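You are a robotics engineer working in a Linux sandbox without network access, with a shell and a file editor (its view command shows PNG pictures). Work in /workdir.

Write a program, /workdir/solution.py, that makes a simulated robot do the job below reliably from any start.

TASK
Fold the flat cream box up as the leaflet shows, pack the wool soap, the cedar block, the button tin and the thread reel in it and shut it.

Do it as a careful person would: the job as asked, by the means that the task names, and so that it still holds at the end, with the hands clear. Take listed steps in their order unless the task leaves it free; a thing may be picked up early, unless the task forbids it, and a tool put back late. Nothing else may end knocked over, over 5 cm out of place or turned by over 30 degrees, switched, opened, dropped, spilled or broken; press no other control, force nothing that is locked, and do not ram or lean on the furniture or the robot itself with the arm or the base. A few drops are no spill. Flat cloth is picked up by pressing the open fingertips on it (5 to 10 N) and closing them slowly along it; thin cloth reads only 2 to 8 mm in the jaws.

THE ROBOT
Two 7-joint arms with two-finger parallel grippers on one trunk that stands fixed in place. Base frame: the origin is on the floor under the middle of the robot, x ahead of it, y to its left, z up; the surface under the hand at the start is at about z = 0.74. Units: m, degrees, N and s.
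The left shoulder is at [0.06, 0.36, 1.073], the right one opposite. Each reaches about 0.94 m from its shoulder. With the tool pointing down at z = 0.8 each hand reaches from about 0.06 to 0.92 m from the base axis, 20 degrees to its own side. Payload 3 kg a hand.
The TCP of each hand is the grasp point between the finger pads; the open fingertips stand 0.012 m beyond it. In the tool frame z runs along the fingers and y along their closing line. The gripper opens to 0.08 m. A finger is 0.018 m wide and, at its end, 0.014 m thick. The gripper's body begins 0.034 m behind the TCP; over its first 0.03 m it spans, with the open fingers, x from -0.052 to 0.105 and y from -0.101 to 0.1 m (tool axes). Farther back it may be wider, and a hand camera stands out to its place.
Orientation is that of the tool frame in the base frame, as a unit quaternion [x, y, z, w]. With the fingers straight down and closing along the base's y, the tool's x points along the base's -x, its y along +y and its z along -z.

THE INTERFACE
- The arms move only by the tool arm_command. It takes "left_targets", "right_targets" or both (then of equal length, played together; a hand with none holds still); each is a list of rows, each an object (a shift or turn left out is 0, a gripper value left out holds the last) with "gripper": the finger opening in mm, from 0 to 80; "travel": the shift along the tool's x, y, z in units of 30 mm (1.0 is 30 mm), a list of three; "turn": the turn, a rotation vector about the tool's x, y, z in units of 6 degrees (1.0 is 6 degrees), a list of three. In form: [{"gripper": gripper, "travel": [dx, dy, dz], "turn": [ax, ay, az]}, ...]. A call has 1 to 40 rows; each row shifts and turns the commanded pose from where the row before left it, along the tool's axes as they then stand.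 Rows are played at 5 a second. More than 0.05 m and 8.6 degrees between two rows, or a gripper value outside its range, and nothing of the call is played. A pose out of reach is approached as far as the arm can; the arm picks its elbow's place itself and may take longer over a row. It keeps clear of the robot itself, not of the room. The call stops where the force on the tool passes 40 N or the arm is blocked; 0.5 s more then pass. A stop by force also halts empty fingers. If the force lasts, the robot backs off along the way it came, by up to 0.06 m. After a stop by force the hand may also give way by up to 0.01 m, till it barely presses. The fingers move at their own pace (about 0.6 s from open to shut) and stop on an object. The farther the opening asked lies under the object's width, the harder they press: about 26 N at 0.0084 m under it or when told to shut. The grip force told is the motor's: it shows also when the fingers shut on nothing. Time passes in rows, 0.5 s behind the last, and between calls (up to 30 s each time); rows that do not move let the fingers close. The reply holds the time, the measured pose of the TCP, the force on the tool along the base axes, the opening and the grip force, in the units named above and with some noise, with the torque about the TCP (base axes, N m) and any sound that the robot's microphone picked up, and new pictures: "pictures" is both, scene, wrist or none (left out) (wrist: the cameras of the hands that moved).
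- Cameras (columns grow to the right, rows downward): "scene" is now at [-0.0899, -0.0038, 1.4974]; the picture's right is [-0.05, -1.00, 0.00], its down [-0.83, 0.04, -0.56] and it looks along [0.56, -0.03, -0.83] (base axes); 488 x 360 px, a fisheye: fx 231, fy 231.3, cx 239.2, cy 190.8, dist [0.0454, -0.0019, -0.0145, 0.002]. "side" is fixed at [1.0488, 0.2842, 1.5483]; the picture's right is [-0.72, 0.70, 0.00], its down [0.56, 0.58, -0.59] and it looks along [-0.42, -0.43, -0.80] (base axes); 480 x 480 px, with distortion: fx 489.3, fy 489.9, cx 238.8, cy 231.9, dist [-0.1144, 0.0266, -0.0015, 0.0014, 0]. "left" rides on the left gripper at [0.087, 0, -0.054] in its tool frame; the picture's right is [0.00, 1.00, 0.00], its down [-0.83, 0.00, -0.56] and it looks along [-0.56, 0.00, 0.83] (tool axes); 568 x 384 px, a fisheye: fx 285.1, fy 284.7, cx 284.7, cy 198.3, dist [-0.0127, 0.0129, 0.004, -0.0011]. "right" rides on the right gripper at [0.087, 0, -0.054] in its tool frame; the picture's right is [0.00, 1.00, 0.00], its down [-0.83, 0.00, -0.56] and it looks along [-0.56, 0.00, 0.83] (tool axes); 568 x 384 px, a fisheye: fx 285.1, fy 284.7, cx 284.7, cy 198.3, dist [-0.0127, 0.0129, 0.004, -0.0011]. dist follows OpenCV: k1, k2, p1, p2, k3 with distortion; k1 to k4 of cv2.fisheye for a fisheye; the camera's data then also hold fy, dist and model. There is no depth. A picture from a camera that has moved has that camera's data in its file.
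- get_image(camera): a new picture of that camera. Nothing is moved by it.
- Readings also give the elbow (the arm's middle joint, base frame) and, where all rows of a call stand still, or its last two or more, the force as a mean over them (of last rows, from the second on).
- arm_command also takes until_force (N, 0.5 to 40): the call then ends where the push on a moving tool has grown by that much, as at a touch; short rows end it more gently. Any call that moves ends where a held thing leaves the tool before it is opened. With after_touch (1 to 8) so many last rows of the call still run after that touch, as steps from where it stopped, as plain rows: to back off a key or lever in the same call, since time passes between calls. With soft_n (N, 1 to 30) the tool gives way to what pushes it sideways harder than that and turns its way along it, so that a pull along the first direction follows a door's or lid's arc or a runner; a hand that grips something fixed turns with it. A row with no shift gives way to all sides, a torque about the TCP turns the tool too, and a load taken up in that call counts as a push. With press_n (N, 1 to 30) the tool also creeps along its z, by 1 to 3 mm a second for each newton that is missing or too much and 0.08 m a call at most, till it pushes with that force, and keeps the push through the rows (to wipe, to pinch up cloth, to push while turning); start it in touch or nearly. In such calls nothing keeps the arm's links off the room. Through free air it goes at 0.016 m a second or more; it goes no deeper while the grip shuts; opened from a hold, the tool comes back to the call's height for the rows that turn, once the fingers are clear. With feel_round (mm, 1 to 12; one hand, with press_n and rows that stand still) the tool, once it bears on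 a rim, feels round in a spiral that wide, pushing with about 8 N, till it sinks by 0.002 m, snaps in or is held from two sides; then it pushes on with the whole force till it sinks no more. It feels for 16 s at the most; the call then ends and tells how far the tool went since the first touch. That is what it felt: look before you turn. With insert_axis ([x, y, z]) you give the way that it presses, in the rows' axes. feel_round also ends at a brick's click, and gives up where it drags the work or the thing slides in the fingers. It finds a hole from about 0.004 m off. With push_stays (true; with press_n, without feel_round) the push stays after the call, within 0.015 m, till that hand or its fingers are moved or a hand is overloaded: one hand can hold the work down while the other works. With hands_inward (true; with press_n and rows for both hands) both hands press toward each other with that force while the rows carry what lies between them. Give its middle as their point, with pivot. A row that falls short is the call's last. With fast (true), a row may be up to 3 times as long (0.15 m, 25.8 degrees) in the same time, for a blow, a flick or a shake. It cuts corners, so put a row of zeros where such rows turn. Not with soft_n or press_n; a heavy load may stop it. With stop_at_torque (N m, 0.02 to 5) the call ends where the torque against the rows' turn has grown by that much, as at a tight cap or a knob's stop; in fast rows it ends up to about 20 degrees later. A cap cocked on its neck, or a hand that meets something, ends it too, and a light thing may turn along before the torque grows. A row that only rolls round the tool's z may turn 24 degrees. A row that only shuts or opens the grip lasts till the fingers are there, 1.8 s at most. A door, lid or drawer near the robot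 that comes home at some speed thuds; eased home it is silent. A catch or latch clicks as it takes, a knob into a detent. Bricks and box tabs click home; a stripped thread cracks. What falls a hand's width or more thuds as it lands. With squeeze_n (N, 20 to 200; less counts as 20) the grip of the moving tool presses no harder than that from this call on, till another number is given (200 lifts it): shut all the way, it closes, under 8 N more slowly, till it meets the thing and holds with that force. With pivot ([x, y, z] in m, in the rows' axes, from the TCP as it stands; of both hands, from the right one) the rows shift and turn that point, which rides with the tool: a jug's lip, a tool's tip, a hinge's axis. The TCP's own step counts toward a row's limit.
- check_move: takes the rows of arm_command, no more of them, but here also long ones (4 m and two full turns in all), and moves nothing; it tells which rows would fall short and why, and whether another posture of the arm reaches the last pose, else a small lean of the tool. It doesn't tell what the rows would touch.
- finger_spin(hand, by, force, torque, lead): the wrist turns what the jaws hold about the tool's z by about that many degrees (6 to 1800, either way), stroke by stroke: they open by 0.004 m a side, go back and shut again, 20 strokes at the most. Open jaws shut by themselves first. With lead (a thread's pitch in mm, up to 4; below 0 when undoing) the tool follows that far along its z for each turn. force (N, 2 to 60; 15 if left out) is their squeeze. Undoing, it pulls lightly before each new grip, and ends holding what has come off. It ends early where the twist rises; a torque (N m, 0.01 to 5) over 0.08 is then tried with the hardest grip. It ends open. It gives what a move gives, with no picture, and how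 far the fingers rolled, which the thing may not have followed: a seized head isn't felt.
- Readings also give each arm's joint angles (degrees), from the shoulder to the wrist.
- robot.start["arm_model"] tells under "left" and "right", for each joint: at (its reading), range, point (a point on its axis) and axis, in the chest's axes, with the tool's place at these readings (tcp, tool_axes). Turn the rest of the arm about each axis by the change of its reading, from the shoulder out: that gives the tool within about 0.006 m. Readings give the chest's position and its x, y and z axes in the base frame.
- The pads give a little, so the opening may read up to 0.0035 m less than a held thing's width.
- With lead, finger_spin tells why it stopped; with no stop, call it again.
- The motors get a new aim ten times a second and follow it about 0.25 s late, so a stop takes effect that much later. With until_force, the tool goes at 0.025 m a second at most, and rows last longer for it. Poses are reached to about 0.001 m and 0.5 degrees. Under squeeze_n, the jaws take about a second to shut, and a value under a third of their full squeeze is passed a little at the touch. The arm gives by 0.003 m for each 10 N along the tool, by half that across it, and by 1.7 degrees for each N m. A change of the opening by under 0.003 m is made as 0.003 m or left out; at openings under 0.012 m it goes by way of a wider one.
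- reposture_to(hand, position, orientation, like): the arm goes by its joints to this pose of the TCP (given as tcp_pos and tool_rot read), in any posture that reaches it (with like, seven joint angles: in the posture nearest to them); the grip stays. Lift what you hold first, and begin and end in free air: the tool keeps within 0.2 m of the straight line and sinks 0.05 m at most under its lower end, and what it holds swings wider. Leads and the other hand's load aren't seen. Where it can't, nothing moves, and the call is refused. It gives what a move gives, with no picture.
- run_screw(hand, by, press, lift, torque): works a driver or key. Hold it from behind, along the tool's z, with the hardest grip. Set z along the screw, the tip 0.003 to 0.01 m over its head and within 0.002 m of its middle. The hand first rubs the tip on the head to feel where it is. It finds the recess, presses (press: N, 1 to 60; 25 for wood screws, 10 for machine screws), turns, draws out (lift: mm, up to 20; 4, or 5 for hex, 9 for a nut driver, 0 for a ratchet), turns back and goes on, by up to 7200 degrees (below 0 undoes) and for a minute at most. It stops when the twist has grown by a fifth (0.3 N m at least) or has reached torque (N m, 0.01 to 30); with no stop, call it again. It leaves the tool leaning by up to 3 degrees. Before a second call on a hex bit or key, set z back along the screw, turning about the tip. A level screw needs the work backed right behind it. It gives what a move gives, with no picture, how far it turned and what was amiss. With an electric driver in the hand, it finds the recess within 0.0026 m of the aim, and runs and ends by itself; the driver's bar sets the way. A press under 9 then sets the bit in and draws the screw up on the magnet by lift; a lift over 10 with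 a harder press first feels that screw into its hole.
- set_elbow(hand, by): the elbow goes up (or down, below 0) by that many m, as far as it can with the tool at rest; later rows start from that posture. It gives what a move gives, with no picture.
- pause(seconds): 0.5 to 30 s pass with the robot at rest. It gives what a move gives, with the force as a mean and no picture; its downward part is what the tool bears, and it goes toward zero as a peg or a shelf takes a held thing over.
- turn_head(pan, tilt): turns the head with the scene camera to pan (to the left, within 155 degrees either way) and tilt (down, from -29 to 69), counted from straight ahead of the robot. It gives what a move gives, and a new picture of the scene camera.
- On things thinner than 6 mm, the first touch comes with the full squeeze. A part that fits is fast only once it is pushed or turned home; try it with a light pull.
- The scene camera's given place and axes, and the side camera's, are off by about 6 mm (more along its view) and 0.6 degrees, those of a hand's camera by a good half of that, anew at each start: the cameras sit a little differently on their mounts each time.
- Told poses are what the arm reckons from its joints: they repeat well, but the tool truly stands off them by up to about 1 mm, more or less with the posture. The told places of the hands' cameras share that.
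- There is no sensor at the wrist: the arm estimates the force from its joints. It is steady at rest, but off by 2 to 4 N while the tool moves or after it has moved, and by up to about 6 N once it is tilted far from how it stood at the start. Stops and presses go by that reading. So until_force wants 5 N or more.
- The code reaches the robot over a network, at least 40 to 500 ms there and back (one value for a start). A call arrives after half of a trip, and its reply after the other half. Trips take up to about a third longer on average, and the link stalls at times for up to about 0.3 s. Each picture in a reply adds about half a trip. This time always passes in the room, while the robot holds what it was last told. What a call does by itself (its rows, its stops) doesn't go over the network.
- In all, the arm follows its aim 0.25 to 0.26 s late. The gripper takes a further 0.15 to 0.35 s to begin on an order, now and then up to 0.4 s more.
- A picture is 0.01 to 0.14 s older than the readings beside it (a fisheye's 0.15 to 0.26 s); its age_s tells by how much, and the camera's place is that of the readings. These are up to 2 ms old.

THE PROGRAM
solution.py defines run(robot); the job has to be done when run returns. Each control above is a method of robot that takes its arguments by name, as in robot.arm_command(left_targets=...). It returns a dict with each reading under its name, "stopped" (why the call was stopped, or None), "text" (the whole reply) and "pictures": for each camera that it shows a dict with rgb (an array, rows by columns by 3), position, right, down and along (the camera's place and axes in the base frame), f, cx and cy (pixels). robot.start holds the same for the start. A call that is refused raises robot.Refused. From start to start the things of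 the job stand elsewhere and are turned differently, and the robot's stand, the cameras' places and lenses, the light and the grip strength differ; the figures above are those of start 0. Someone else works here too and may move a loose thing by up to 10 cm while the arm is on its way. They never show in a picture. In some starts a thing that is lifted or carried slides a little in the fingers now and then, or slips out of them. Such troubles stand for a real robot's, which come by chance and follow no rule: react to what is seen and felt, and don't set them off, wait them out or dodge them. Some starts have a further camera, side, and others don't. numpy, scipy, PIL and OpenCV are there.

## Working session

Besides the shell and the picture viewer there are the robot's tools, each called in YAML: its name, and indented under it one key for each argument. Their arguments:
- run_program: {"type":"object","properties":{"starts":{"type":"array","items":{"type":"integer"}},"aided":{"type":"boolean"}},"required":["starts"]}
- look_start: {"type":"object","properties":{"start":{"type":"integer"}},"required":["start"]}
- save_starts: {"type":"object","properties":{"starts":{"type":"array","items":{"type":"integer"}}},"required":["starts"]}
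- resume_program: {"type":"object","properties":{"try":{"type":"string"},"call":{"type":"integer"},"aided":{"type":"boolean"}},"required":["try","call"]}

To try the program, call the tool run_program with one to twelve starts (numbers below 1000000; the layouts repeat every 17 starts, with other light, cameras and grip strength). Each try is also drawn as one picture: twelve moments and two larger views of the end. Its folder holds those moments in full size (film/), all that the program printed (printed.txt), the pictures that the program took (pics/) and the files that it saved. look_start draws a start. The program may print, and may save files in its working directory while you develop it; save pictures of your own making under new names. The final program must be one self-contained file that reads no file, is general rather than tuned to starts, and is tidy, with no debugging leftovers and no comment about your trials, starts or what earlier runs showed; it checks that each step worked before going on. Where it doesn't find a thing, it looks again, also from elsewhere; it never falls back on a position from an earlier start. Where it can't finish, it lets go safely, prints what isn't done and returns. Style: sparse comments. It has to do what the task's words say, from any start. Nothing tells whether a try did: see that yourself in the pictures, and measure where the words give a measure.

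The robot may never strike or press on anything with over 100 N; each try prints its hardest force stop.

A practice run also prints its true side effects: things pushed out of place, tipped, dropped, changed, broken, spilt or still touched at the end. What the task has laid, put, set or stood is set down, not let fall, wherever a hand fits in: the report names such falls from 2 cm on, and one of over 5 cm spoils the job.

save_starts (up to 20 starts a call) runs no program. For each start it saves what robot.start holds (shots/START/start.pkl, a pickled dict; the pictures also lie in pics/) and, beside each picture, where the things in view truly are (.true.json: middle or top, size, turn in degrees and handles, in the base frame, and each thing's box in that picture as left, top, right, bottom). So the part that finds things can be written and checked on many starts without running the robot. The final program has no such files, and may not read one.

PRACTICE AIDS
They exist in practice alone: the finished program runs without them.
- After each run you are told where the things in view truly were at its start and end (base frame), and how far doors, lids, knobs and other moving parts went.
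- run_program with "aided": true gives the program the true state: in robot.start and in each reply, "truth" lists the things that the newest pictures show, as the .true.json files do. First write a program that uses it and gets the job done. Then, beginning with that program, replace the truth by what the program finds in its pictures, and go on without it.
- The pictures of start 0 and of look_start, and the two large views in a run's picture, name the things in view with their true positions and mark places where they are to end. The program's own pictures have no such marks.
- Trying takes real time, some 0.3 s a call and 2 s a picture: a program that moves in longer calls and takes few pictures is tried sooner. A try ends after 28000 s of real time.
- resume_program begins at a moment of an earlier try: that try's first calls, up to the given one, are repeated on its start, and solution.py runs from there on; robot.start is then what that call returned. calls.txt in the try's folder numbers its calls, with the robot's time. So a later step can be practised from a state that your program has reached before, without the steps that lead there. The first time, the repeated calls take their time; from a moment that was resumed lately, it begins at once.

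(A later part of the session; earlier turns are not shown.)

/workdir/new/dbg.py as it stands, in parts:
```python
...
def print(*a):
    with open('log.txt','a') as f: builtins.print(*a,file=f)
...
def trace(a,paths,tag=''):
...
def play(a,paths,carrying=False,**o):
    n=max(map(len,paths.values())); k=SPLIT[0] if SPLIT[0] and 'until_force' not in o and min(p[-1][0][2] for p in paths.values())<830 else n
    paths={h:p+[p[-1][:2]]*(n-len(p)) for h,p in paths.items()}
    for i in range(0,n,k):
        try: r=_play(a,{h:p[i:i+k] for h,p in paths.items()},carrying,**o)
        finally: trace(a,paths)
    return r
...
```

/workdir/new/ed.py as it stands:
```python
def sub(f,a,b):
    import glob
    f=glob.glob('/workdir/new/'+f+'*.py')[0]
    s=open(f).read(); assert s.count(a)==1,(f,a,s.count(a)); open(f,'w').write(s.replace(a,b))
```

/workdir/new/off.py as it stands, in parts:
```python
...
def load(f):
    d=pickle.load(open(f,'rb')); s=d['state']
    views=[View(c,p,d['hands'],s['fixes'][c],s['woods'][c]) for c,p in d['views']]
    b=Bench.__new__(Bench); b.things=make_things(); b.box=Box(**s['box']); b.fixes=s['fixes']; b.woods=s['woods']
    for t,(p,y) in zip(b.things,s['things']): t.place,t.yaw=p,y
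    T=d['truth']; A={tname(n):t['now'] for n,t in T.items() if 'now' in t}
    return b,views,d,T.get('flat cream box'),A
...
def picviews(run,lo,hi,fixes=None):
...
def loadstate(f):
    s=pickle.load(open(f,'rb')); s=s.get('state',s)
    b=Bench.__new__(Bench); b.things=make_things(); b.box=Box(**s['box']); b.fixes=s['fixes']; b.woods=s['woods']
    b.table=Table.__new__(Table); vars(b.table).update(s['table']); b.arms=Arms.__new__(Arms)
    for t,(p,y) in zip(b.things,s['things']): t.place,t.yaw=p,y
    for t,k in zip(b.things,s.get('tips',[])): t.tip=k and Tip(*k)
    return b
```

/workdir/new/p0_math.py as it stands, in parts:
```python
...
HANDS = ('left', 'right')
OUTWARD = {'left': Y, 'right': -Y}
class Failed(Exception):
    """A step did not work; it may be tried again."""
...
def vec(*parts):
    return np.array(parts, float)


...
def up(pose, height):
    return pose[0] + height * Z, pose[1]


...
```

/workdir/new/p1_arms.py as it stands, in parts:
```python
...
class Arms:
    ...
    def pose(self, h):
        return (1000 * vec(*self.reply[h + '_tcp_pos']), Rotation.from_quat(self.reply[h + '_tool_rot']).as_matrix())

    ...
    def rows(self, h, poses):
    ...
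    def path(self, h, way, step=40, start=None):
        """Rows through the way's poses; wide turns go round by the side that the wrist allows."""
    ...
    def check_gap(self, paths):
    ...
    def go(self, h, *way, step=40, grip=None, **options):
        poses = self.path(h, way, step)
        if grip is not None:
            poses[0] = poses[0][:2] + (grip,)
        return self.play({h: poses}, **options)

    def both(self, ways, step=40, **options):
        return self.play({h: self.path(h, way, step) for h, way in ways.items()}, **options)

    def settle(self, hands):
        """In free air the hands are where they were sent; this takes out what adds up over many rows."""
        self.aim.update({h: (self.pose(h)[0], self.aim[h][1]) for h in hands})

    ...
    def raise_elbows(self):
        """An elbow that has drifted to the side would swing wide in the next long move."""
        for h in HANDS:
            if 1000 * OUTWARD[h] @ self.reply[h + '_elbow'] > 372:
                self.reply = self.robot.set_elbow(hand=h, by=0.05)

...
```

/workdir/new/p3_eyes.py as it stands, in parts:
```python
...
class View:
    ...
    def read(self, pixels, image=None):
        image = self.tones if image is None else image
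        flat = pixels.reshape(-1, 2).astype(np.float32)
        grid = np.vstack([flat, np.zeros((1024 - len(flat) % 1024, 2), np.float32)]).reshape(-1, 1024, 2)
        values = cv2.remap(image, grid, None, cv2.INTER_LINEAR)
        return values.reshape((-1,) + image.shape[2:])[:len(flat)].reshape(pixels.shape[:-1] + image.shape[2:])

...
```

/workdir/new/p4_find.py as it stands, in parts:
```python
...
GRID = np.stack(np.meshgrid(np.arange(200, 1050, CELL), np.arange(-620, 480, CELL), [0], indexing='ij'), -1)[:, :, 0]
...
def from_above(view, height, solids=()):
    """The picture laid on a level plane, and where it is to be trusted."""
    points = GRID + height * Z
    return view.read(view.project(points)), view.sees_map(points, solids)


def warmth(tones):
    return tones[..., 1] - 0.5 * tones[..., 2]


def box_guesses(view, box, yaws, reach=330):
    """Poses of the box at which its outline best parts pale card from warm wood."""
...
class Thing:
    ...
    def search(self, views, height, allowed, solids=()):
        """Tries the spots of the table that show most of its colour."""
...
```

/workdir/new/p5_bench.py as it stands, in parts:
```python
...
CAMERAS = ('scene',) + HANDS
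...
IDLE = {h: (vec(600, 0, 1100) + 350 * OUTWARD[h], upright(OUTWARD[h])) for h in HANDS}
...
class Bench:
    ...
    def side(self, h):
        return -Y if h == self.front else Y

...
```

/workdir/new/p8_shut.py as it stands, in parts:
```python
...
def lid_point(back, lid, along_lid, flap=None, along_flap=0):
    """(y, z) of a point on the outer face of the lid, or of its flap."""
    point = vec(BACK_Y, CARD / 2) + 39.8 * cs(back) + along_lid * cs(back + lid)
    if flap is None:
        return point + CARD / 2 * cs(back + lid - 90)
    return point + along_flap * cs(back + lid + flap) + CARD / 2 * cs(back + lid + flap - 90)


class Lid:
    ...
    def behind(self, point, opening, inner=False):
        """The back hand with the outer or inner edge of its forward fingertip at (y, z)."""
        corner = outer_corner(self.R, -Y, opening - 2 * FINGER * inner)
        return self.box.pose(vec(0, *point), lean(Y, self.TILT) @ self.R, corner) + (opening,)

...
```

```bash
cd /workdir/runs/114_start49; cat log.txt; tail -25 trace.txt; ls pics/*.png | tr '\n' ' '; ls film
```

```text
## survey call 22 t 30.1 table near 380 left 248 foot -237
  carry 34 button tin left turn 90 tilt 0 lift 29 2 [481. 122.] -> [464. -92.] off [1. 0.] err (array([ 0., -1.]), 0, 0)
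  carry 48 thread reel right turn 270 tilt 0 lift 11 2 [476. -24.] -> [760. -88.] off [ 0. -1.] err (array([0., 0.]), 0, 0)
  look 53 ag=0.89 at [684.6  75.4 741.3] 160.1 err [0.6 0.4] 0.1
  look 61 ag=0.07 at [588.  163.8 740.1] 180.8 err [-43.    5.8] 7.8
  look 61 ag=0.06 at [585.5 164.6 740.1] 181.1 err [-45.5   6.6] 8.1
  look 61 ag=0.08 at [590.  163.7 740.1] 179.0 err [-41.    5.7] 6.0
  look 61 ag=0.23 at [272.9 182.1 740.1] 180.2 err [-358.1   24.1] 7.2
  look 61 ag=0.21 at [272.9 137.  740.1] 183.7 err [-358.1  -21. ] 10.7
<run_path>.Failed: the box is not to be seen ['drive', 'arrange', 'look', 'find_box']
33 52 carry<carry L[150.7 231.3 83.8] lag[0 -0.3 -0.2] F[0 -1 1] g80 e-357
35 53 ease_off<attempt L[150.8 231.5 88.4] lag[0.2 0.2 0.6] F[0 -1 0] g80 R[-65.1 428.2 351.1] lag[-0.5 0 0.4] F[-1 0 -0] g80 e-357
36 55 fly<carry L[150.9 231 138.2] lag[0.2 -0.3 0.2] F[-1 0 1] g80 R[-65.3 428.1 351.1] lag[-0.7 -0.1 0.4] F[-1 0 -1] g80 e-357
37 59 fly<carry L[171.9 -231.4 347.4] lag[-0.8 -1.1 0.7] F[-1 -1 1] g80 R[162.5 163.8 83.9] lag[0 0.2 0.2] F[-1 0 -0] g80 e-274
39 61 carry<carry R[160 163 49.2] lag[0.4 0.5 0.5] F[0 -1 -1] g54 e-264
40 63 carry<carry R[159.7 162.8 4.2] lag[0 0.2 0.5] F[-1 0 0] g54 e-249
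41 65 carry<carry R[159.6 162.8 4.3] lag[-0.1 0.2 0.6] F[-1 -1 0] g31 e-249
42 66 carry<carry R[160.2 163 15 ] lag[0.5 0.4 0 ] F[-1 0 -0] g31 e-253
43 70 carry<carry R[-126.7 128.4 15.7] lag[-0.3 0.8 0.7] F[-1 0 0] g31 e-277
44 71 carry<carry R[-126.7 128.3 4.7] lag[-0.3 0.8 0.7] F[-1 1 0] g31 e-276
45 73 carry<carry R[-126.6 128.2 4.5] lag[-0.2 0.7 0.5] F[-1 1 0] g40 e-276
46 75 carry<carry R[-127 128 83.9] lag[-0.6 0.5 -0.1] F[0 0 -1] g40 e-283
47 76 carry<carry R[-127.1 127.9 84 ] lag[-0.7 0.4 0 ] F[0 0 -0] g80 e-283
49 77 ease_off<attempt L[172 -231.1 350.7] lag[0.1 0 -0.5] F[0 -1 -0] g80 R[-127.1 127.9 87.8] lag[0 0 -0.2] F[-1 0 -1] g80 e-283
50 78 fly<look L[171.9 -231 350.7] lag[0.1 0.1 -0.5] F[0 -1 -0] g80 R[-127.5 128.2 138.1] lag[-0.5 0.4 0.1] F[-1 0 -0] g80 e-286
51 81 fly<look L[-0.3 -44.4 172.5] lag[-0.3 0.6 -0.5] F[0 -1 2] g80 R[-0.6 155.8 173.4] lag[-0.6 0.8 0.4] F[-1 -1 1] g80 e-294
54 84 fly<slide_blank L[0 -39.4 27.7] lag[0 0.6 -0.3] F[0 -1 0] g80 R[0.5 159.4 27.8] lag[0.5 -0.6 -0.2] F[-1 0 0] g80 e-276
55 87 slide_blank<attempt L[1.2 -40.9 1.7] lag[-0.6 -0.8 6.8] F[4 -1 12] g79 R[0.2 161 2 ] lag[-1 -0.4 6.7] F[1 0 13] g80 e-271
56 91 slide_blank<attempt L[138.1 -91.2 2.9] lag[-4 -0.3 8.7] F[-5 1 17] g79 R[69.9 98.7 3.1] lag[-3.8 1.1 7.9] F[-4 4 14] g80 e-245
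57 92 ease_off<attempt L[-0.3 -42.4 6 ] lag[0.4 -1.3 -0.9] F[0 -1 0] g80 R[0.5 161.3 6.3] lag[0.7 0.5 -0.9] F[-1 -1 -0] g80 e-246
58 94 fly<look L[-0.2 -42.5 138.2] lag[0.5 -1.4 0.1] F[0 -2 1] g80 R[-0.2 161.2 138.3] lag[0 0.4 0.2] F[-1 -1 -1] g80 e-271
59 96 fly<look L[-0.1 -46.7 173.2] lag[-0.1 -1.7 0.1] F[0 -1 1] g80 R[0.1 155.7 173.1] lag[0.1 0.7 0.1] F[-1 0 1] g80 e-273
62 100 fly<overview L[-4.5 -62.6 337.6] lag[0.5 0.2 -0.3] F[-1 -1 2] g80 R[-4.4 396.9 338 ] lag[0.6 -0.3 0.1] F[0 0 -2] g80 e-340
67 104 fly<overview L[54.6 -122.7 307.8] lag[-0.4 0.1 -0.1] F[0 -1 2] g80 R[54.7 456.9 307.7] lag[-0.3 -0.3 -0.2] F[0 0 -1] g80 e-343
72 109 fly<overview L[-94.2 -2.8 298 ] lag[0.8 0 0.1] F[-2 -1 1] g80 R[-95 337.5 297.4] lag[0 0.3 -0.5] F[-1 0 -0] g80 e-330
pics/000_left.png pics/000_right.png pics/000_scene.png pics/000_side.png pics/002_scene.png pics/003_scene.png pics/004_left.png pics/005_right.png pics/008_left.png pics/009_right.png pics/012_left.png pics/013_right.png pics/015_left.png pics/016_right.png pics/020_left.png pics/021_right.png pics/024_left.png pics/025_right.png pics/028_left.png pics/040_left.png pics/046_right.png pics/058_right.png pics/063_left.png pics/064_right.png pics/073_left.png pics/074_right.png pics/077_scene.png pics/078_scene.png pics/079_left.png pics/080_right.png pics/082_scene.png pics/083_scene.png pics/084_left.png pics/085_right.png pics/087_scene.png pics/088_scene.png pics/089_left.png pics/090_right.png 00_0s.png
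01_5s.png
02_20s.png
03_35s.png
04_48s.png
05_59s.png
06_77s.png
07_91s.png
08_101s.png
09_106s.png
10_110s.png
11_111s.png
```

View /workdir/runs/114_start49/film.png

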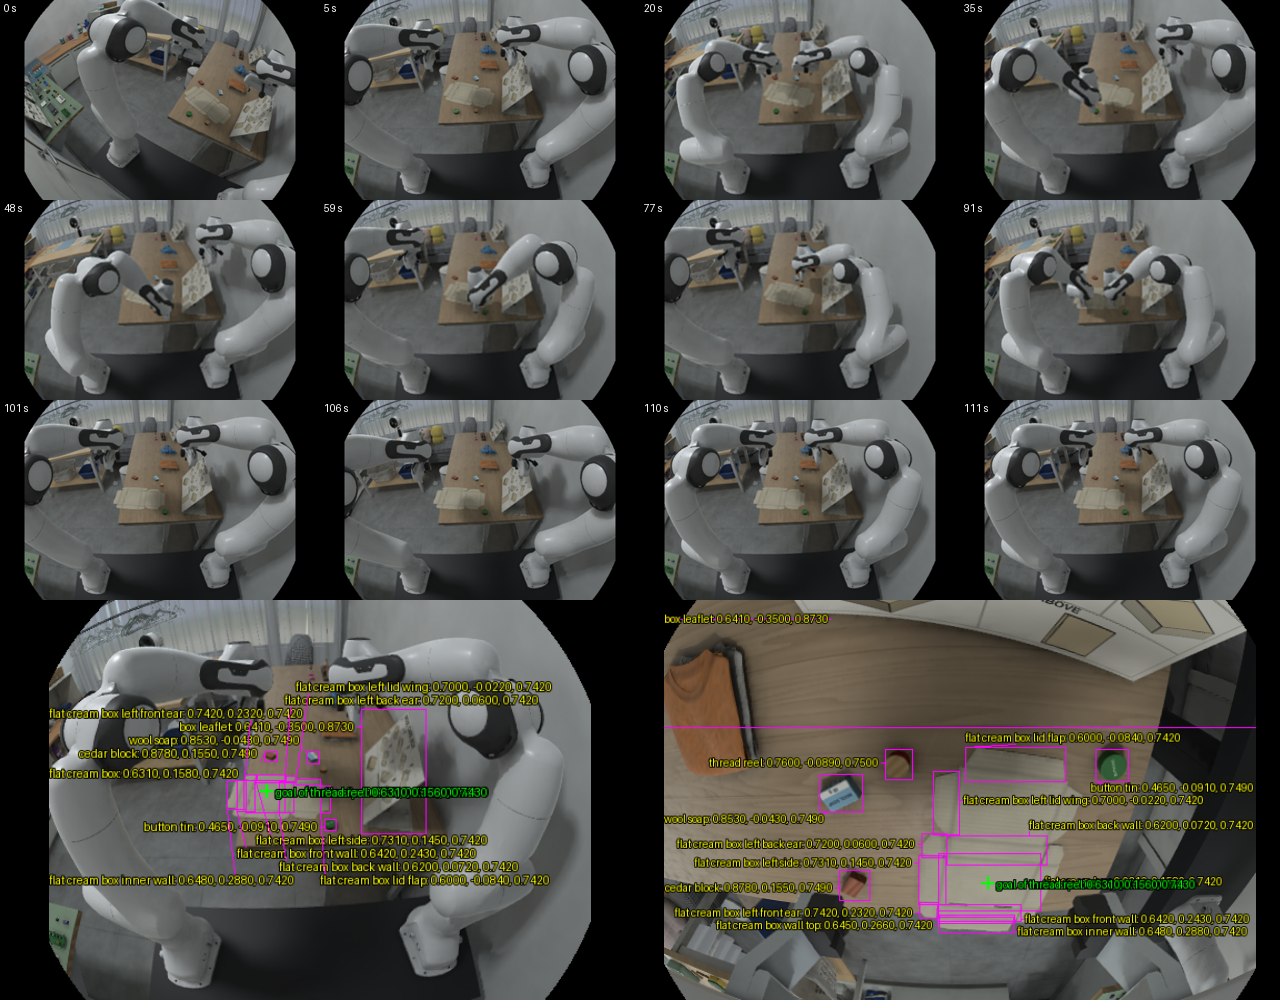

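```bash
cd /workdir/new; cat > o9.py <<'E'
from off import *
b,views,d,t,A=load('/workdir/runs/114_start49/look_061.pkl')
print(t['centre'],t['yaw'],b.box.origin)
for v in views:
    tones,seen=from_above(v,740)
    middle = seen & (np.abs(GRID[..., :2] - b.box.origin[:2]).max(-1) < 230)
    print(v.camera,'%.3f %.3f'%(np.percentile(warmth(tones)[middle],70),warmth(v.wood)))
vs,_=picviews('114_start49',78,80,b.fixes)
for v in vs:
    tones,seen=from_above(v,740)
    middle = seen & (np.abs(GRID[..., :2] - b.box.origin[:2]).max(-1) < 230)
    print(v.camera,'%.3f %.3f'%(np.percentile(warmth(tones)[middle],70),warmth(b.woods[v.camera])))
E
python3 o9.py
```

```text
[0.631, 0.158, 0.742] 173.0 [585.  167.2 740.1]
left 0.115 0.254
right 0.095 0.181
scene 0.133 0.218
left 0.200 0.254
right 0.072 0.181
```

```bash
cd /workdir/new; python3 - <<'E'
from ed import sub
sub('p4',"""    wood = np.percentile(warmth(tones)[middle], 70)
""","""    wood = warmth(view.wood) if view.wood.any() else np.percentile(warmth(tones)[middle], 70)
""")
E
cat > o9.py <<'E'
from off import *
import os
b,views,d,t,A=load('/workdir/runs/114_start49/look_061.pkl')
yaws=b.box.yaw+np.arange(-45,46,3)
vs,_=picviews('114_start49',78,80,b.fixes)
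for v in vs: v.wood=b.woods[v.camera]
for v in views+vs:
    g=box_guesses(v,b.box,yaws)[0]; print(v.camera,g.origin,g.yaw)
# survey estimates over all runs
seenst=set()
for run in sorted(glob.glob('/workdir/runs/*_start*'))[::-1]:
    st=run.split('start')[1]
    if st in seenst or not os.path.exists(run+'/log.txt'): continue
    m=re.search(r'## survey call (\d+)',open(run+'/log.txt').read())
    if not m: continue
    try: b=loadstate(run+'/state_%s.pkl'%m[1])
    except Exception as e: continue
    seenst.add(st)
    vs,_=picviews(run.split('/')[-1],1,8)
    vs=[[v for v in vs if v.camera=='scene'][-1]]+[[v for v in vs if v.camera==h][0] for h in HANDS]
    out=[]
    for v in vs:
        tones,seen=from_above(v,740); o=vec(620,-20) if v.camera=='scene' else b.box.origin[:2]
        middle = seen & (np.abs(GRID[..., :2] - o).max(-1) < 230)
        w=warmth(tones)[middle]
        out+=['%5.2f/%5.2f'%(np.percentile(w,70)-warmth(b.woods[v.camera]),np.percentile(w,82)-warmth(b.woods[v.camera]))]
    print(st,*out)
E
python3 o9.py
```

```text
left [632.6 150.3 740.1] 171.0
right [629.7 158.7 740.1] 174.0
scene [633.7 158.7 740.1] 174.0
left [629.7 154.7 740.1] 174.0
right [629.7 162.7 740.1] 174.0
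55  0.00/ 0.01 -0.01/-0.00 -0.01/ 0.01
51 -0.02/-0.00 -0.01/-0.00 -0.03/-0.01
49 -0.00/ 0.00 -0.01/-0.00 -0.04/-0.01
44 -0.02/-0.01 -0.01/-0.00 -0.02/-0.00
43 -0.02/-0.01 -0.01/-0.00 -0.02/-0.00
42 -0.01/-0.00 -0.01/-0.00 -0.02/-0.01
33 -0.01/-0.00 -0.01/ 0.00 -0.01/-0.00
32 -0.00/ 0.00 -0.01/-0.00 -0.04/-0.01
31 -0.02/-0.01 -0.00/ 0.00 -0.01/-0.00
30 -0.01/-0.00 -0.01/-0.00 -0.03/-0.01
29 -0.03/-0.01 -0.01/-0.00 -0.03/-0.01
28 -0.02/-0.01 -0.01/-0.00 -0.02/-0.00
52 -0.05/-0.02 -0.04/-0.02 -0.06/-0.01
41 -0.00/ 0.00 -0.01/-0.00 -0.02/-0.01
35 -0.01/-0.00 -0.01/-0.00 -0.03/-0.01
27 -0.03/ 0.01 -0.02/ 0.01 -0.03/-0.00
25 -0.02/-0.00 -0.01/-0.00 -0.03/-0.01
24 -0.00/ 0.01 -0.02/-0.01 -0.04/-0.03
23 -0.04/-0.01 -0.05/-0.03 -0.07/-0.03
22 -0.01/-0.00 -0.01/-0.00 -0.02/-0.01
20 -0.03/-0.02 -0.01/-0.00 -0.02/-0.01
18 -0.02/-0.01 -0.01/-0.00 -0.05/-0.01
38  0.01/ 0.01 -0.01/-0.00 -0.01/ 0.00
19 -0.02/-0.00 -0.01/-0.00 -0.03/-0.02
21  0.02/ 0.04 -0.01/-0.00 -0.01/ 0.00
17 -0.02/-0.01 -0.01/-0.00 -0.03/-0.01Traceback (most recent call last):
  File "/workdir/new/o9.py", line 20, in <module>
    vs=[[v for v in vs if v.camera=='scene'][-1]]+[[v for v in vs if v.camera==h][0] for h in HANDS]
        ~~~~~~~~~~~~~~~~~~~~~~~~~~~~~~~~~~~~^^^^
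IndexError: list index out of range
```

```bash
cd /workdir/new; python3 - <<'E'
from ed import sub
sub('p4',"[middle], 70)","[middle], 80)")
sub('p5',"""            for fix in self.fixes.values():
                fix[:] = 0
""","""            for camera in CAMERAS:
                self.fixes[camera][:], self.woods[camera][:] = 0, 0
""")
E
d=$(ls -d ../runs/*start55 | tail -1); echo $d; grep -n "STOP\|AIRF\|##" $d/log.txt; awk '$1>=270 && $1<=306' $d/trace.txt; grep -n "^28[0-9]\|^29[0-9]" $d/calls.txt | cut -c1-200
```

```text
../runs/114_start55
1:## survey call 22 t 26.5 table near 376 left 240 foot -255
8:## arrange call 83 t 112.2
12:## fold_sides call 124 t 198.7
15:## fold_ears call 162 t 287.1
21:## fold_front call 222 t 388.3
26:## fold_wings call 264 t 479.8
29:## fold_flap call 284 t 515.5
31:   STOP 288 stopped in row 7 (right hand): the arm was blocked (forearm on something outside); the commanded pose is now t
34:   STOP 294 stopped in row 8 (right hand): the arm was blocked; the commanded pose is now the measured one
38:## raise_back_wall call 320 t 575.4
56:## pack call 435 t 756.5
58:## shut call 459 t 811.7
270 494 feel_edge<lift L[-45.8 310.8 3.8] lag[0.6 0 0.8] F[0 0 0] g70 r F[-5 -7 21] e-227
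271 496 feel_edge<lift L[-46.2 307.9 3.2] lag[0.1 3.2 0.1] F[-1 9 0] g68 r F[-5 -8 21] e-227
272 496 feel_edge<lift L[-46.4 307.4 3.3] lag[-0.1 4 0.1] F[-1 11 0] g68 r F[-5 -8 21] e-227
273 498 lift<action L[-46.4 299.3 18.8] lag[0.3 3.2 1.1] F[0 9 -0] g68 r F[-5 -8 21] e-227
274 499 lift<action L[-46.3 313.3 16 ] lag[-0.1 -0.1 0.3] F[1 1 1] g70 r F[-4 -8 21] e-227
275 502 push_over<action L[-45.4 306.3 3.6] lag[0.9 1.6 1.6] F[1 5 2] g69 r F[-3 -7 20] e-227
276 505 push_over<action L[-45.7 277 26.3] lag[0.4 2.4 1.1] F[1 5 1] g69 r F[-4 -7 21] e-227
278 508 push_over<action L[-46.1 301.5 57.5] lag[0 0.2 0.8] F[2 -1 -0] g70 r F[-3 -7 20] e-227
279 509 ease_off<attempt L[-45.2 302.4 61.5] lag[1 0.9 0 ] F[1 0 -0] g70 R[14.2 156.7 10.6] lag[0.1 0.7 1.1] F[0 -1 -1] g50 e-227
280 511 fly<look L[-45.4 301.8 138.5] lag[0.8 0.3 0.2] F[0 0 0] g70 R[14 156.4 138.9] lag[-0.1 0.4 0.2] F[1 -1 1] g50 e-249
281 514 fly<look L[0.8 251 173.6] lag[0.9 1 0.6] F[0 0 -1] g80 R[0.3 50.4 174.1] lag[0.3 0.5 1.1] F[0 -1 -0] g80 e-270
285 518 fly<look L[-0.1 139.4 173 ] lag[-0.1 -0.6 0 ] F[0 0 -0] g80 R[-0.7 -60.3 172.9] lag[-0.7 -0.3 -0.1] F[-1 0 1] g80 e-330
288 521 come_down<hold R[-1.1 -75.1 160 ] lag[0 0 0] F[0 -1 2] g70 e-435
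289 522 ease_off<attempt L[-0.3 139.5 173.2] lag[0 0 0.1] F[0 0 1] g80 R[-1.1 -74.9 160.1] lag[0 0.2 0.1] F[0 -1 2] g80 e-435
290 523 ease_off<attempt L[-0.4 139.3 177.3] lag[-0.1 -0.2 0.1] F[0 0 -1] g80 R[-0.9 -75 164.1] lag[0.2 -0.1 0 ] F[0 -1 0] g80 e-435
291 525 fly<look L[0 140.4 173.2] lag[0 0.4 0.2] F[1 1 1] g80 R[0 -60.1 173.1] lag[0 -0.1 0.1] F[0 0 -0] g80 e-319
294 529 come_down<hold R[1.1 -77.9 150.4] lag[0 0 0] F[0 -1 2] g70 e-434
295 530 ease_off<attempt L[-0.3 139 173.6] lag[0 0.1 0.1] F[1 0 0] g80 R[0.9 -77.7 150.5] lag[-0.2 0.2 0.1] F[0 -1 1] g80 e-434
296 530 ease_off<attempt L[-0.2 138.9 178 ] lag[0.1 -0.1 0.4] F[0 1 0] g80 R[0.6 -77.6 154.5] lag[-0.3 0.1 0 ] F[0 -2 0] g80 e-434
297 532 fly<look L[0.1 140.4 173 ] lag[0.2 0.4 0 ] F[0 2 -0] g80 R[-0.6 -60 173.1] lag[-0.6 0 0.1] F[0 -1 0] g80 e-308
300 536 come_down<hold R[0.2 -59.3 102.1] lag[0.2 0.7 -0.4] F[-1 -2 1] g70 e-418
301 538 come_down<hold R[0.2 -60.2 56.1] lag[0.2 -0.2 0.6] F[-1 -1 3] g70 e-416
302 540 hold<raise_back R[-0.6 -60.2 47.3] lag[0.6 -0.8 6.7] F[-1 -1 16] g70 e-415
303 543 come_down<raise_back L[0.5 240 78.1] lag[0.5 -0.1 0 ] F[1 0 -1] g44 r F[-1 -1 17] e-416
304 546 come_down<raise_back L[0.4 239.7 31.7] lag[0.4 -0.4 0.6] F[1 0 0] g44 r F[-1 -1 17] e-416
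305 548 raise_back<<lambda> L[0.4 232.3 15.7] lag[0.4 0.6 0.7] F[3 3 -0] g3 r F[0 -1 17] e-416
306 552 raise_back<<lambda> L[-0.4 117.9 166.9] lag[-0.3 0.5 0.4] F[2 1 1] g3 r F[0 -1 16] e-416
280:280 510.9 s arm_command
281:281 514.3 s arm_command
282:282 515.5 s set_elbow
283:283 515.5 s get_image
284:284 515.6 s get_image
285:285 517.8 s arm_command
286:286 517.9 s get_image
287:287 518.0 s get_image
288:288 521.0 s arm_command
289:289 522.1 s arm_command
290:290 522.9 s arm_command
291:291 524.8 s arm_command
292:292 524.9 s get_image
293:293 525.0 s get_image
294:294 528.6 s arm_command
295:295 529.7 s arm_command
296:296 530.5 s arm_command
297:297 532.5 s arm_command
298:298 532.5 s get_image
299:299 532.6 s get_image
```

```bash
cd /workdir/new; cat > el <<'E'
#!/usr/bin/env python3
import glob,re,os,sys
for run in sorted(glob.glob('/workdir/runs/*_start*'),key=os.path.getmtime)[-int(sys.argv[1]):]:
    if not os.path.exists(run+'/log.txt') or not os.path.exists(run+'/trace.txt'): continue
    L=open(run+'/log.txt').read(); m=re.search(r'near (\S+) left (\S+) foot (\S+)',L)
    if not m: continue
    es=[(int(l.split()[-1][1:]),l.split()[0],l.split()[2]) for l in open(run+'/trace.txt') if re.search(r' e-?\d+$',l)]
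    if not es: continue
    yaw=re.findall(r'\] (\S+)',[l for l in L.split('\n') if 'look' in l][0])[0] if 'look ' in L else ''
    es.sort(); st=int(run.split('start')[1]); by={}
    for e,n,f in es: by.setdefault(f,(e,n))
    print(run.split('/')[-1],st%17,m.groups(),yaw,' '.join('%s@%s:%d'%(f,n,e-(int(m[2])-675)) for f,(e,n) in list(by.items())[:3]))
E
chmod +x el; ./el 80; ls ../runs/114_start55/film
```

```text
099_start19 2 ('284', '196', '-305') 193.9 bring_over<action@387:100 fly<look@231:110 push_over<action@227:112
099_start38 4 ('380', '248', '-251') 351.5 fly<look@322:3 come_down<hold@310:6 raise_back<<lambda>@316:9
100_start18 1 ('332', '196', '-349') 187.8 push_over<action@225:59 fly<look@229:60 ease_off<attempt@228:62
100_start22 5 ('332', '196', '-351') 154.2 bring_over<action@386:26 fly<look@238:38 push_over<action@234:42
100_start20 3 ('284', '96', '-480') 168.7 fly<carry@331:101 carry<carry@336:102 push_over<action@243:108
100_start23 6 ('332', '184', '-333') 157.2 ease_off<attempt@348:-3 fly<carry@347:-2 bring_over<action@404:43
102_start25 8 ('288', '192', '-309') 182.4 ease_off<attempt@195:100 push_over<action@194:101 fly<look@176:107
102_start24 7 ('336', '244', '-268') 180.4 fly<look@247:70 fly<carry@23:72 carry<carry@25:72
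102_start27 10 ('336', '100', '-451') 164.2 push_over<action@256:151 ease_off<attempt@259:155 fly<look@260:155
102_start35 1 ('332', '196', '-350') 187.6 push_over<action@254:76 fly<look@258:76 ease_off<attempt@237:78
103_start52 1 ('332', '120', '-354') 187.8 lift<action@231:168 push_over<action@235:168 ease_off<attempt@236:168
103_start41 7 ('332', '244', '-268') 180.3 fly<look@231:46 ease_off<attempt@230:51 push_over<action@229:52
107_start32 15 ('380', '248', '-238') 160.4 fly<carry@23:70 carry<carry@25:70 ease_off<attempt@35:70
107_start29 12 ('336', '96', '-440') 182.5 lift<action@193:186 ease_off<attempt@194:186 fly<look@196:192
107_start28 11 ('284', '148', '-326') 203.3 fly<look@225:122 ease_off<attempt@224:125 push_over<action@223:126
107_start31 14 ('332', '100', '-386') 166.3 push_over<action@265:150 ease_off<attempt@268:152 fly<look@269:152
107_start33 16 ('284', '244', '-298') 181.3 fly<look@259:58 push_over<action@255:62 ease_off<attempt@258:63
107_start30 13 ('380', '196', '-371') 187.6 bring_over<action@623:84 push_over<action@249:89 fly<look@253:93
114_start49 15 ('380', '248', '-237') 160.1 fly<carry@23:70 carry<carry@25:70 ease_off<attempt@35:70
114_start43 9 ('332', '100', '-387') 159.3 push_over<action@242:166 ease_off<attempt@245:169 fly<look@246:169
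114_start51 0 ('328', '148', '-332') 185.2 push_over<action@246:117 fly<look@250:117 ease_off<attempt@249:120
114_start42 8 ('288', '196', '-306') 182.3 fly<look@189:60 push_over<action@219:74 ease_off<attempt@222:76
114_start44 10 ('332', '100', '-453') 164.1 lift<action@216:180 push_over<action@217:180 ease_off<attempt@221:183
114_start55 4 ('376', '240', '-255') 351.6 come_down<hold@288:0 ease_off<attempt@289:0 fly<look@317:13
00_0s.png
01_30s.png
02_67s.png
03_101s.png
04_149s.png
05_218s.png
06_344s.png
07_475s.png
08_599s.png
09_666s.png
10_750s.png
11_816s.png
```

```bash
cd /workdir/runs; awk '$1>=322 && $1<=356' 100_start23/trace.txt | sed 's/lag\[[^]]*\]//g; s/F\[[^]]*\]//g'; echo; awk '$1>=215 && $1<=240 || $1>=380 && $1<=392' 100_start22/trace.txt | sed 's/lag\[[^]]*\]//g; s/F\[[^]]*\]//g'; grep -c set_elbow 114*/calls.txt
```

```text
322 576 ease_off<attempt L[155.4 -273.7 372.4]   g80 R[-59.6 -13.6 89.9]   g80 e-235
323 578 fly<look L[155.3 -273.8 372.2]   g80 R[-60.3 -12.9 178.6]   g80 e-236
324 581 fly<look L[-0.8 -60.4 188.7]   g80 R[0.9 139.2 188.5]   g80 e-387
327 585 fly<carry L[176.5 16.9 180.3]   g80 R[84.2 280.9 293.3]   g80 e-483
328 586 ease_off<attempt L[176.3 17.1 184.4]   g80 R[84 281 296.7]   g80 e-484
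329 588 fly<look L[-0.3 -59.8 188.5]   g80 R[-0.1 139.4 188.4]   g80 e-184
332 591 fly<carry L[175.9 18.8 181.2]   g80 R[79.1 284.6 294.4]   g80 e-492
333 593 ease_off<attempt L[174.5 18 184.6]   g80 R[79.1 283 299.1]   g80 e-493
334 595 fly<look L[-1.2 -60.3 188.5]   g80 R[-0.4 139.5 189.4]   g80 e-384
337 599 fly<carry L[176.4 17.6 180.4]   g80 R[85.5 282.3 292.4]   g80 e-481
338 600 ease_off<attempt L[176.5 17.4 184 ]   g80 R[85.6 282.1 296.2]   g80 e-483
339 602 fly<look L[0.5 -59.7 188.8]   g80 R[0.5 139.9 188.6]   g80 e-188
342 605 fly<carry L[178 17.3 179.3]   g80 R[83.5 282.2 292.7]   g80 e-492
343 606 ease_off<attempt L[177.3 15.7 183.3]   g80 R[83.4 281 296.7]   g80 e-493
344 608 fly<look L[-1.2 -62.4 188.3]   g80 R[-0.1 139.9 189.1]   g80 e-184
347 612 fly<carry L[170.6 15.3 181.3]   g80 R[79.8 277.2 289.2]   g80 e-493
348 612 ease_off<attempt L[169.3 13.9 185.3]   g80 R[79.3 276.1 293.4]   g80 e-494
349 615 fly<look L[-2 -61.3 188.2]   g80 R[-0.5 140.1 189.6]   g80 e-385
352 619 fly<carry L[175 16.6 180.1]   g80 R[82.6 280.8 290.1]   g80 e-481
353 619 ease_off<attempt L[175.4 16.3 184 ]   g80 R[82.6 280.5 294.2]   g80 e-483
354 622 fly<look L[-0.3 -59.7 188.5]   g80 R[0.3 139.5 188.9]   g80 e-187

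215 381 push_over<action l  R[68 193 12.8]   g0 e-396
217 393 push_over<action l  R[114.9 193.2 56.8]   g0 e-403
218 394 ease_off<attempt L[-14.6 132.4 9.7]   g80 R[114.7 194.3 60.5]   g0 e-405
219 396 fly<look L[-14.4 132 138.9]   g80 R[115.5 194.3 138.1]   g0 e-421
220 397 fly<look L[-0.3 49.1 173.5]   g80 R[0.4 252.3 173 ]   g80 e-391
223 400 come_down<pin L[14.8 134 60.2]   g80 e-391
224 402 come_down<pin L[13.8 133.3 14.8]   g80 e-391
225 404 pin<action L[14.2 133.2 5.7]   g80 e-391
226 406 come_down<feel_edge l  R[-124.5 176.7 59.6]   g0 e-402
227 409 come_down<feel_edge l  R[-124.2 178.2 10.1]   g0 e-396
228 410 feel_edge<lift l  R[-124.1 178.6 3.2]   g0 e-395
229 411 feel_edge<lift l  R[-121.5 178.6 3.4]   g0 e-396
230 412 feel_edge<lift l  R[-121.5 178.6 3.4]   g0 e-396
231 414 lift<action l  R[-114.8 180.3 18.7]   g0 e-404
232 415 lift<action l  R[-127.7 191.3 17.3]   g0 e-429
233 418 push_over<action l  R[-120.6 191.3 3.6]   g0 e-428
234 422 push_over<action l  R[-70.8 191.8 11.5]   g0 e-437
236 436 push_over<action l  R[-116.1 192.7 57.2]   g0 e-434
237 437 ease_off<attempt L[13.9 134.3 9.8]   g80 R[-117.1 192.8 60.8]   g0 e-435
238 439 fly<look L[13.7 133.9 139.7]   g80 R[-116.1 193.7 137.7]   g0 e-441
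239 441 fly<look L[-1.1 49.3 173.7]   g80 R[0.4 251.6 170.9]   g80 e-398
380 665 fly<look L[-0.2 -60.2 189.2]   g80 R[-1 137.4 192.5]   g80 e-379
383 668 come_down<hold L[0.5 -60.3 102 ]   g70 e-379
384 671 come_down<hold L[-1 -59.8 55.8]   g70 e-379
385 672 hold<bring_over L[-0.5 -59.5 47.7]   g70 e-379
386 676 bring_over<action l  R[-0.7 252.8 117.4]   g0 e-453
387 679 bring_over<action l  R[-0.2 91.2 139.9]   g0 e-374
388 682 bring_over<action l  R[-0.1 43.1 66 ]   g60 e-340
389 684 bring_over<action l  R[-0.8 42.5 55.1]   g60 e-338
390 686 tuck_in<action L[-0.5 -97.5 96 ]   g70 e-338
391 689 tuck_in<action L[-2.1 -52.7 82.6]   g70 e-338
392 690 tuck_in<action L[-1.6 -53.9 72.4]   g70 R[-1.6 42.5 53.4]   g60 e-337
114_start42/calls.txt:3
114_start43/calls.txt:2
114_start44/calls.txt:1
114_start49/calls.txt:0
114_start51/calls.txt:3
114_start55/calls.txt:2
```

```bash
cd /workdir/new; python3 - <<'E'
from ed import sub
sub('p1',"""    def play(self, paths, carrying=False, **options):
        \"\"\"Plays both hands' rows together; tells whether it ended at a touch.\"\"\"
        n = max(map(len, paths.values()))
        paths = {h: poses + [poses[-1][:2]] * (n - len(poses)) for h, poses in paths.items()}
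        self.check_gap(paths)
        done = 0
""","""    def play(self, paths, carrying=False, **options):
        \"\"\"Plays both hands' rows together; tells whether it ended at a touch.\"\"\"
        (paths, n), done = self.paired(paths), 0
""")
sub('p1',"""    def check_gap(self, paths):
        n = len(next(iter(paths.values())))
""","""    def paired(self, paths):
        \"\"\"The paths at one length, and that length, provided that the hands keep clear of each other.\"\"\"
        n = max(map(len, paths.values()))
        paths = {h: poses + [poses[-1][:2]] * (n - len(poses)) for h, poses in paths.items()}
""")
sub('p1',"""                    raise Failed('the hands would meet')
""","""                    raise Failed('the hands would meet')
        return paths, n
""")
sub('p1',"""    def settle(self, hands):
        \"\"\"In free air the hands are where they were sent; this takes out what adds up over many rows.\"\"\"
        self.aim.update({h: (self.pose(h)[0], self.aim[h][1]) for h in hands})

""","""    def glide(self, ways, step=40):
        \"\"\"Goes through free air in short legs, and between them raises an elbow that has swung out to the side.\"\"\"
        paths, n = self.paired({h: self.path(h, way, step) for h, way in ways.items()})
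        for leg in np.array_split(range(n), (n + 3) // 4):
            self.play({h: [poses[k] for k in leg] for h, poses in paths.items()})
            for h in paths:
                if 1000 * OUTWARD[h] @ self.reply[h + '_elbow'] > 372:
                    self.reply = self.robot.set_elbow(hand=h, by=0.05)
        self.aim.update({h: (self.pose(h)[0], self.aim[h][1]) for h in paths})  # drops what adds up over many rows

""")
sub('p1',"""    def raise_elbows(self):
        \"\"\"An elbow that has drifted to the side would swing wide in the next long move.\"\"\"
        for h in HANDS:
            if 1000 * OUTWARD[h] @ self.reply[h + '_elbow'] > 372:
                self.reply = self.robot.set_elbow(hand=h, by=0.05)

""","")
E
grep -n "settle\|raise_elbows\|check_gap" p*.py dbg.py; cat ed.py
```

```text
p5_bench.py:66:        arms.settle(HANDS)
p5_bench.py:71:        self.arms.raise_elbows()
p5_bench.py:157:            self.arms.raise_elbows()
p7_fold.py:22:    arms.settle([h])
def sub(f,a,b):
    import glob
    f=glob.glob('/workdir/new/'+f+'*.py')[0]
    s=open(f).read(); assert s.count(a)==1,(f,a,s.count(a)); open(f,'w').write(s.replace(a,b))
```

```bash
cd /workdir/new; python3 - <<'E'
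from ed import sub
sub('p5',"""            arms.both(ways)
        except Failed:""","""            arms.glide(ways)
        except Failed:""")
sub('p5',"""                arms.both({h: [IDLE[h]] for h in HANDS}, step=25)
            arms.both(ways)
        arms.settle(HANDS)
""","""                arms.glide({h: [IDLE[h]] for h in HANDS}, step=25)
            arms.glide(ways)
""")
sub('p5',"""        self.arms.raise_elbows()
        self.robot.turn_head""","""        self.robot.turn_head""")
sub('p5',"""            self.arms.raise_elbows()
""","")
sub('p7',"""    arms.go(h, (pose[0] + bench.box.axes @ (20 * bench.side(h)) + 110 * Z, pose[1]), up(pose, 55), up(pose, 55), grip=opening)
    arms.settle([h])
""","""    arms.glide({h: [(pose[0] + bench.box.axes @ (20 * bench.side(h)) + 110 * Z, pose[1], opening), up(pose, 55), up(pose, 55)]})
""")
sub('p8',"""            arms.go(h, up(self.behind(lid_point(back, lid, 215), 0), 30), self.behind(lid_point(back - 7, lid, 175), 0))
""","""            arms.glide({h: [up(self.behind(lid_point(back, lid, 215), 0), 30), self.behind(lid_point(back - 7, lid, 175), 0)]})
""")
sub('dbg',"""    s+=' e%.0f'%(1000*a.reply['right_elbow'][1])""","""    s+=' o%.1f'%max(np.degrees(np.linalg.norm(cv2.Rodrigues(a.pose(h)[1].T@a.aim[h][1])[0])) for h in paths)+' e%.0f'%(1000*a.reply['right_elbow'][1])""")
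sub('dbg',"('go','both','play',","('go','both','play','glide',")
E
./bld; echo ok
```

```text
ok
```

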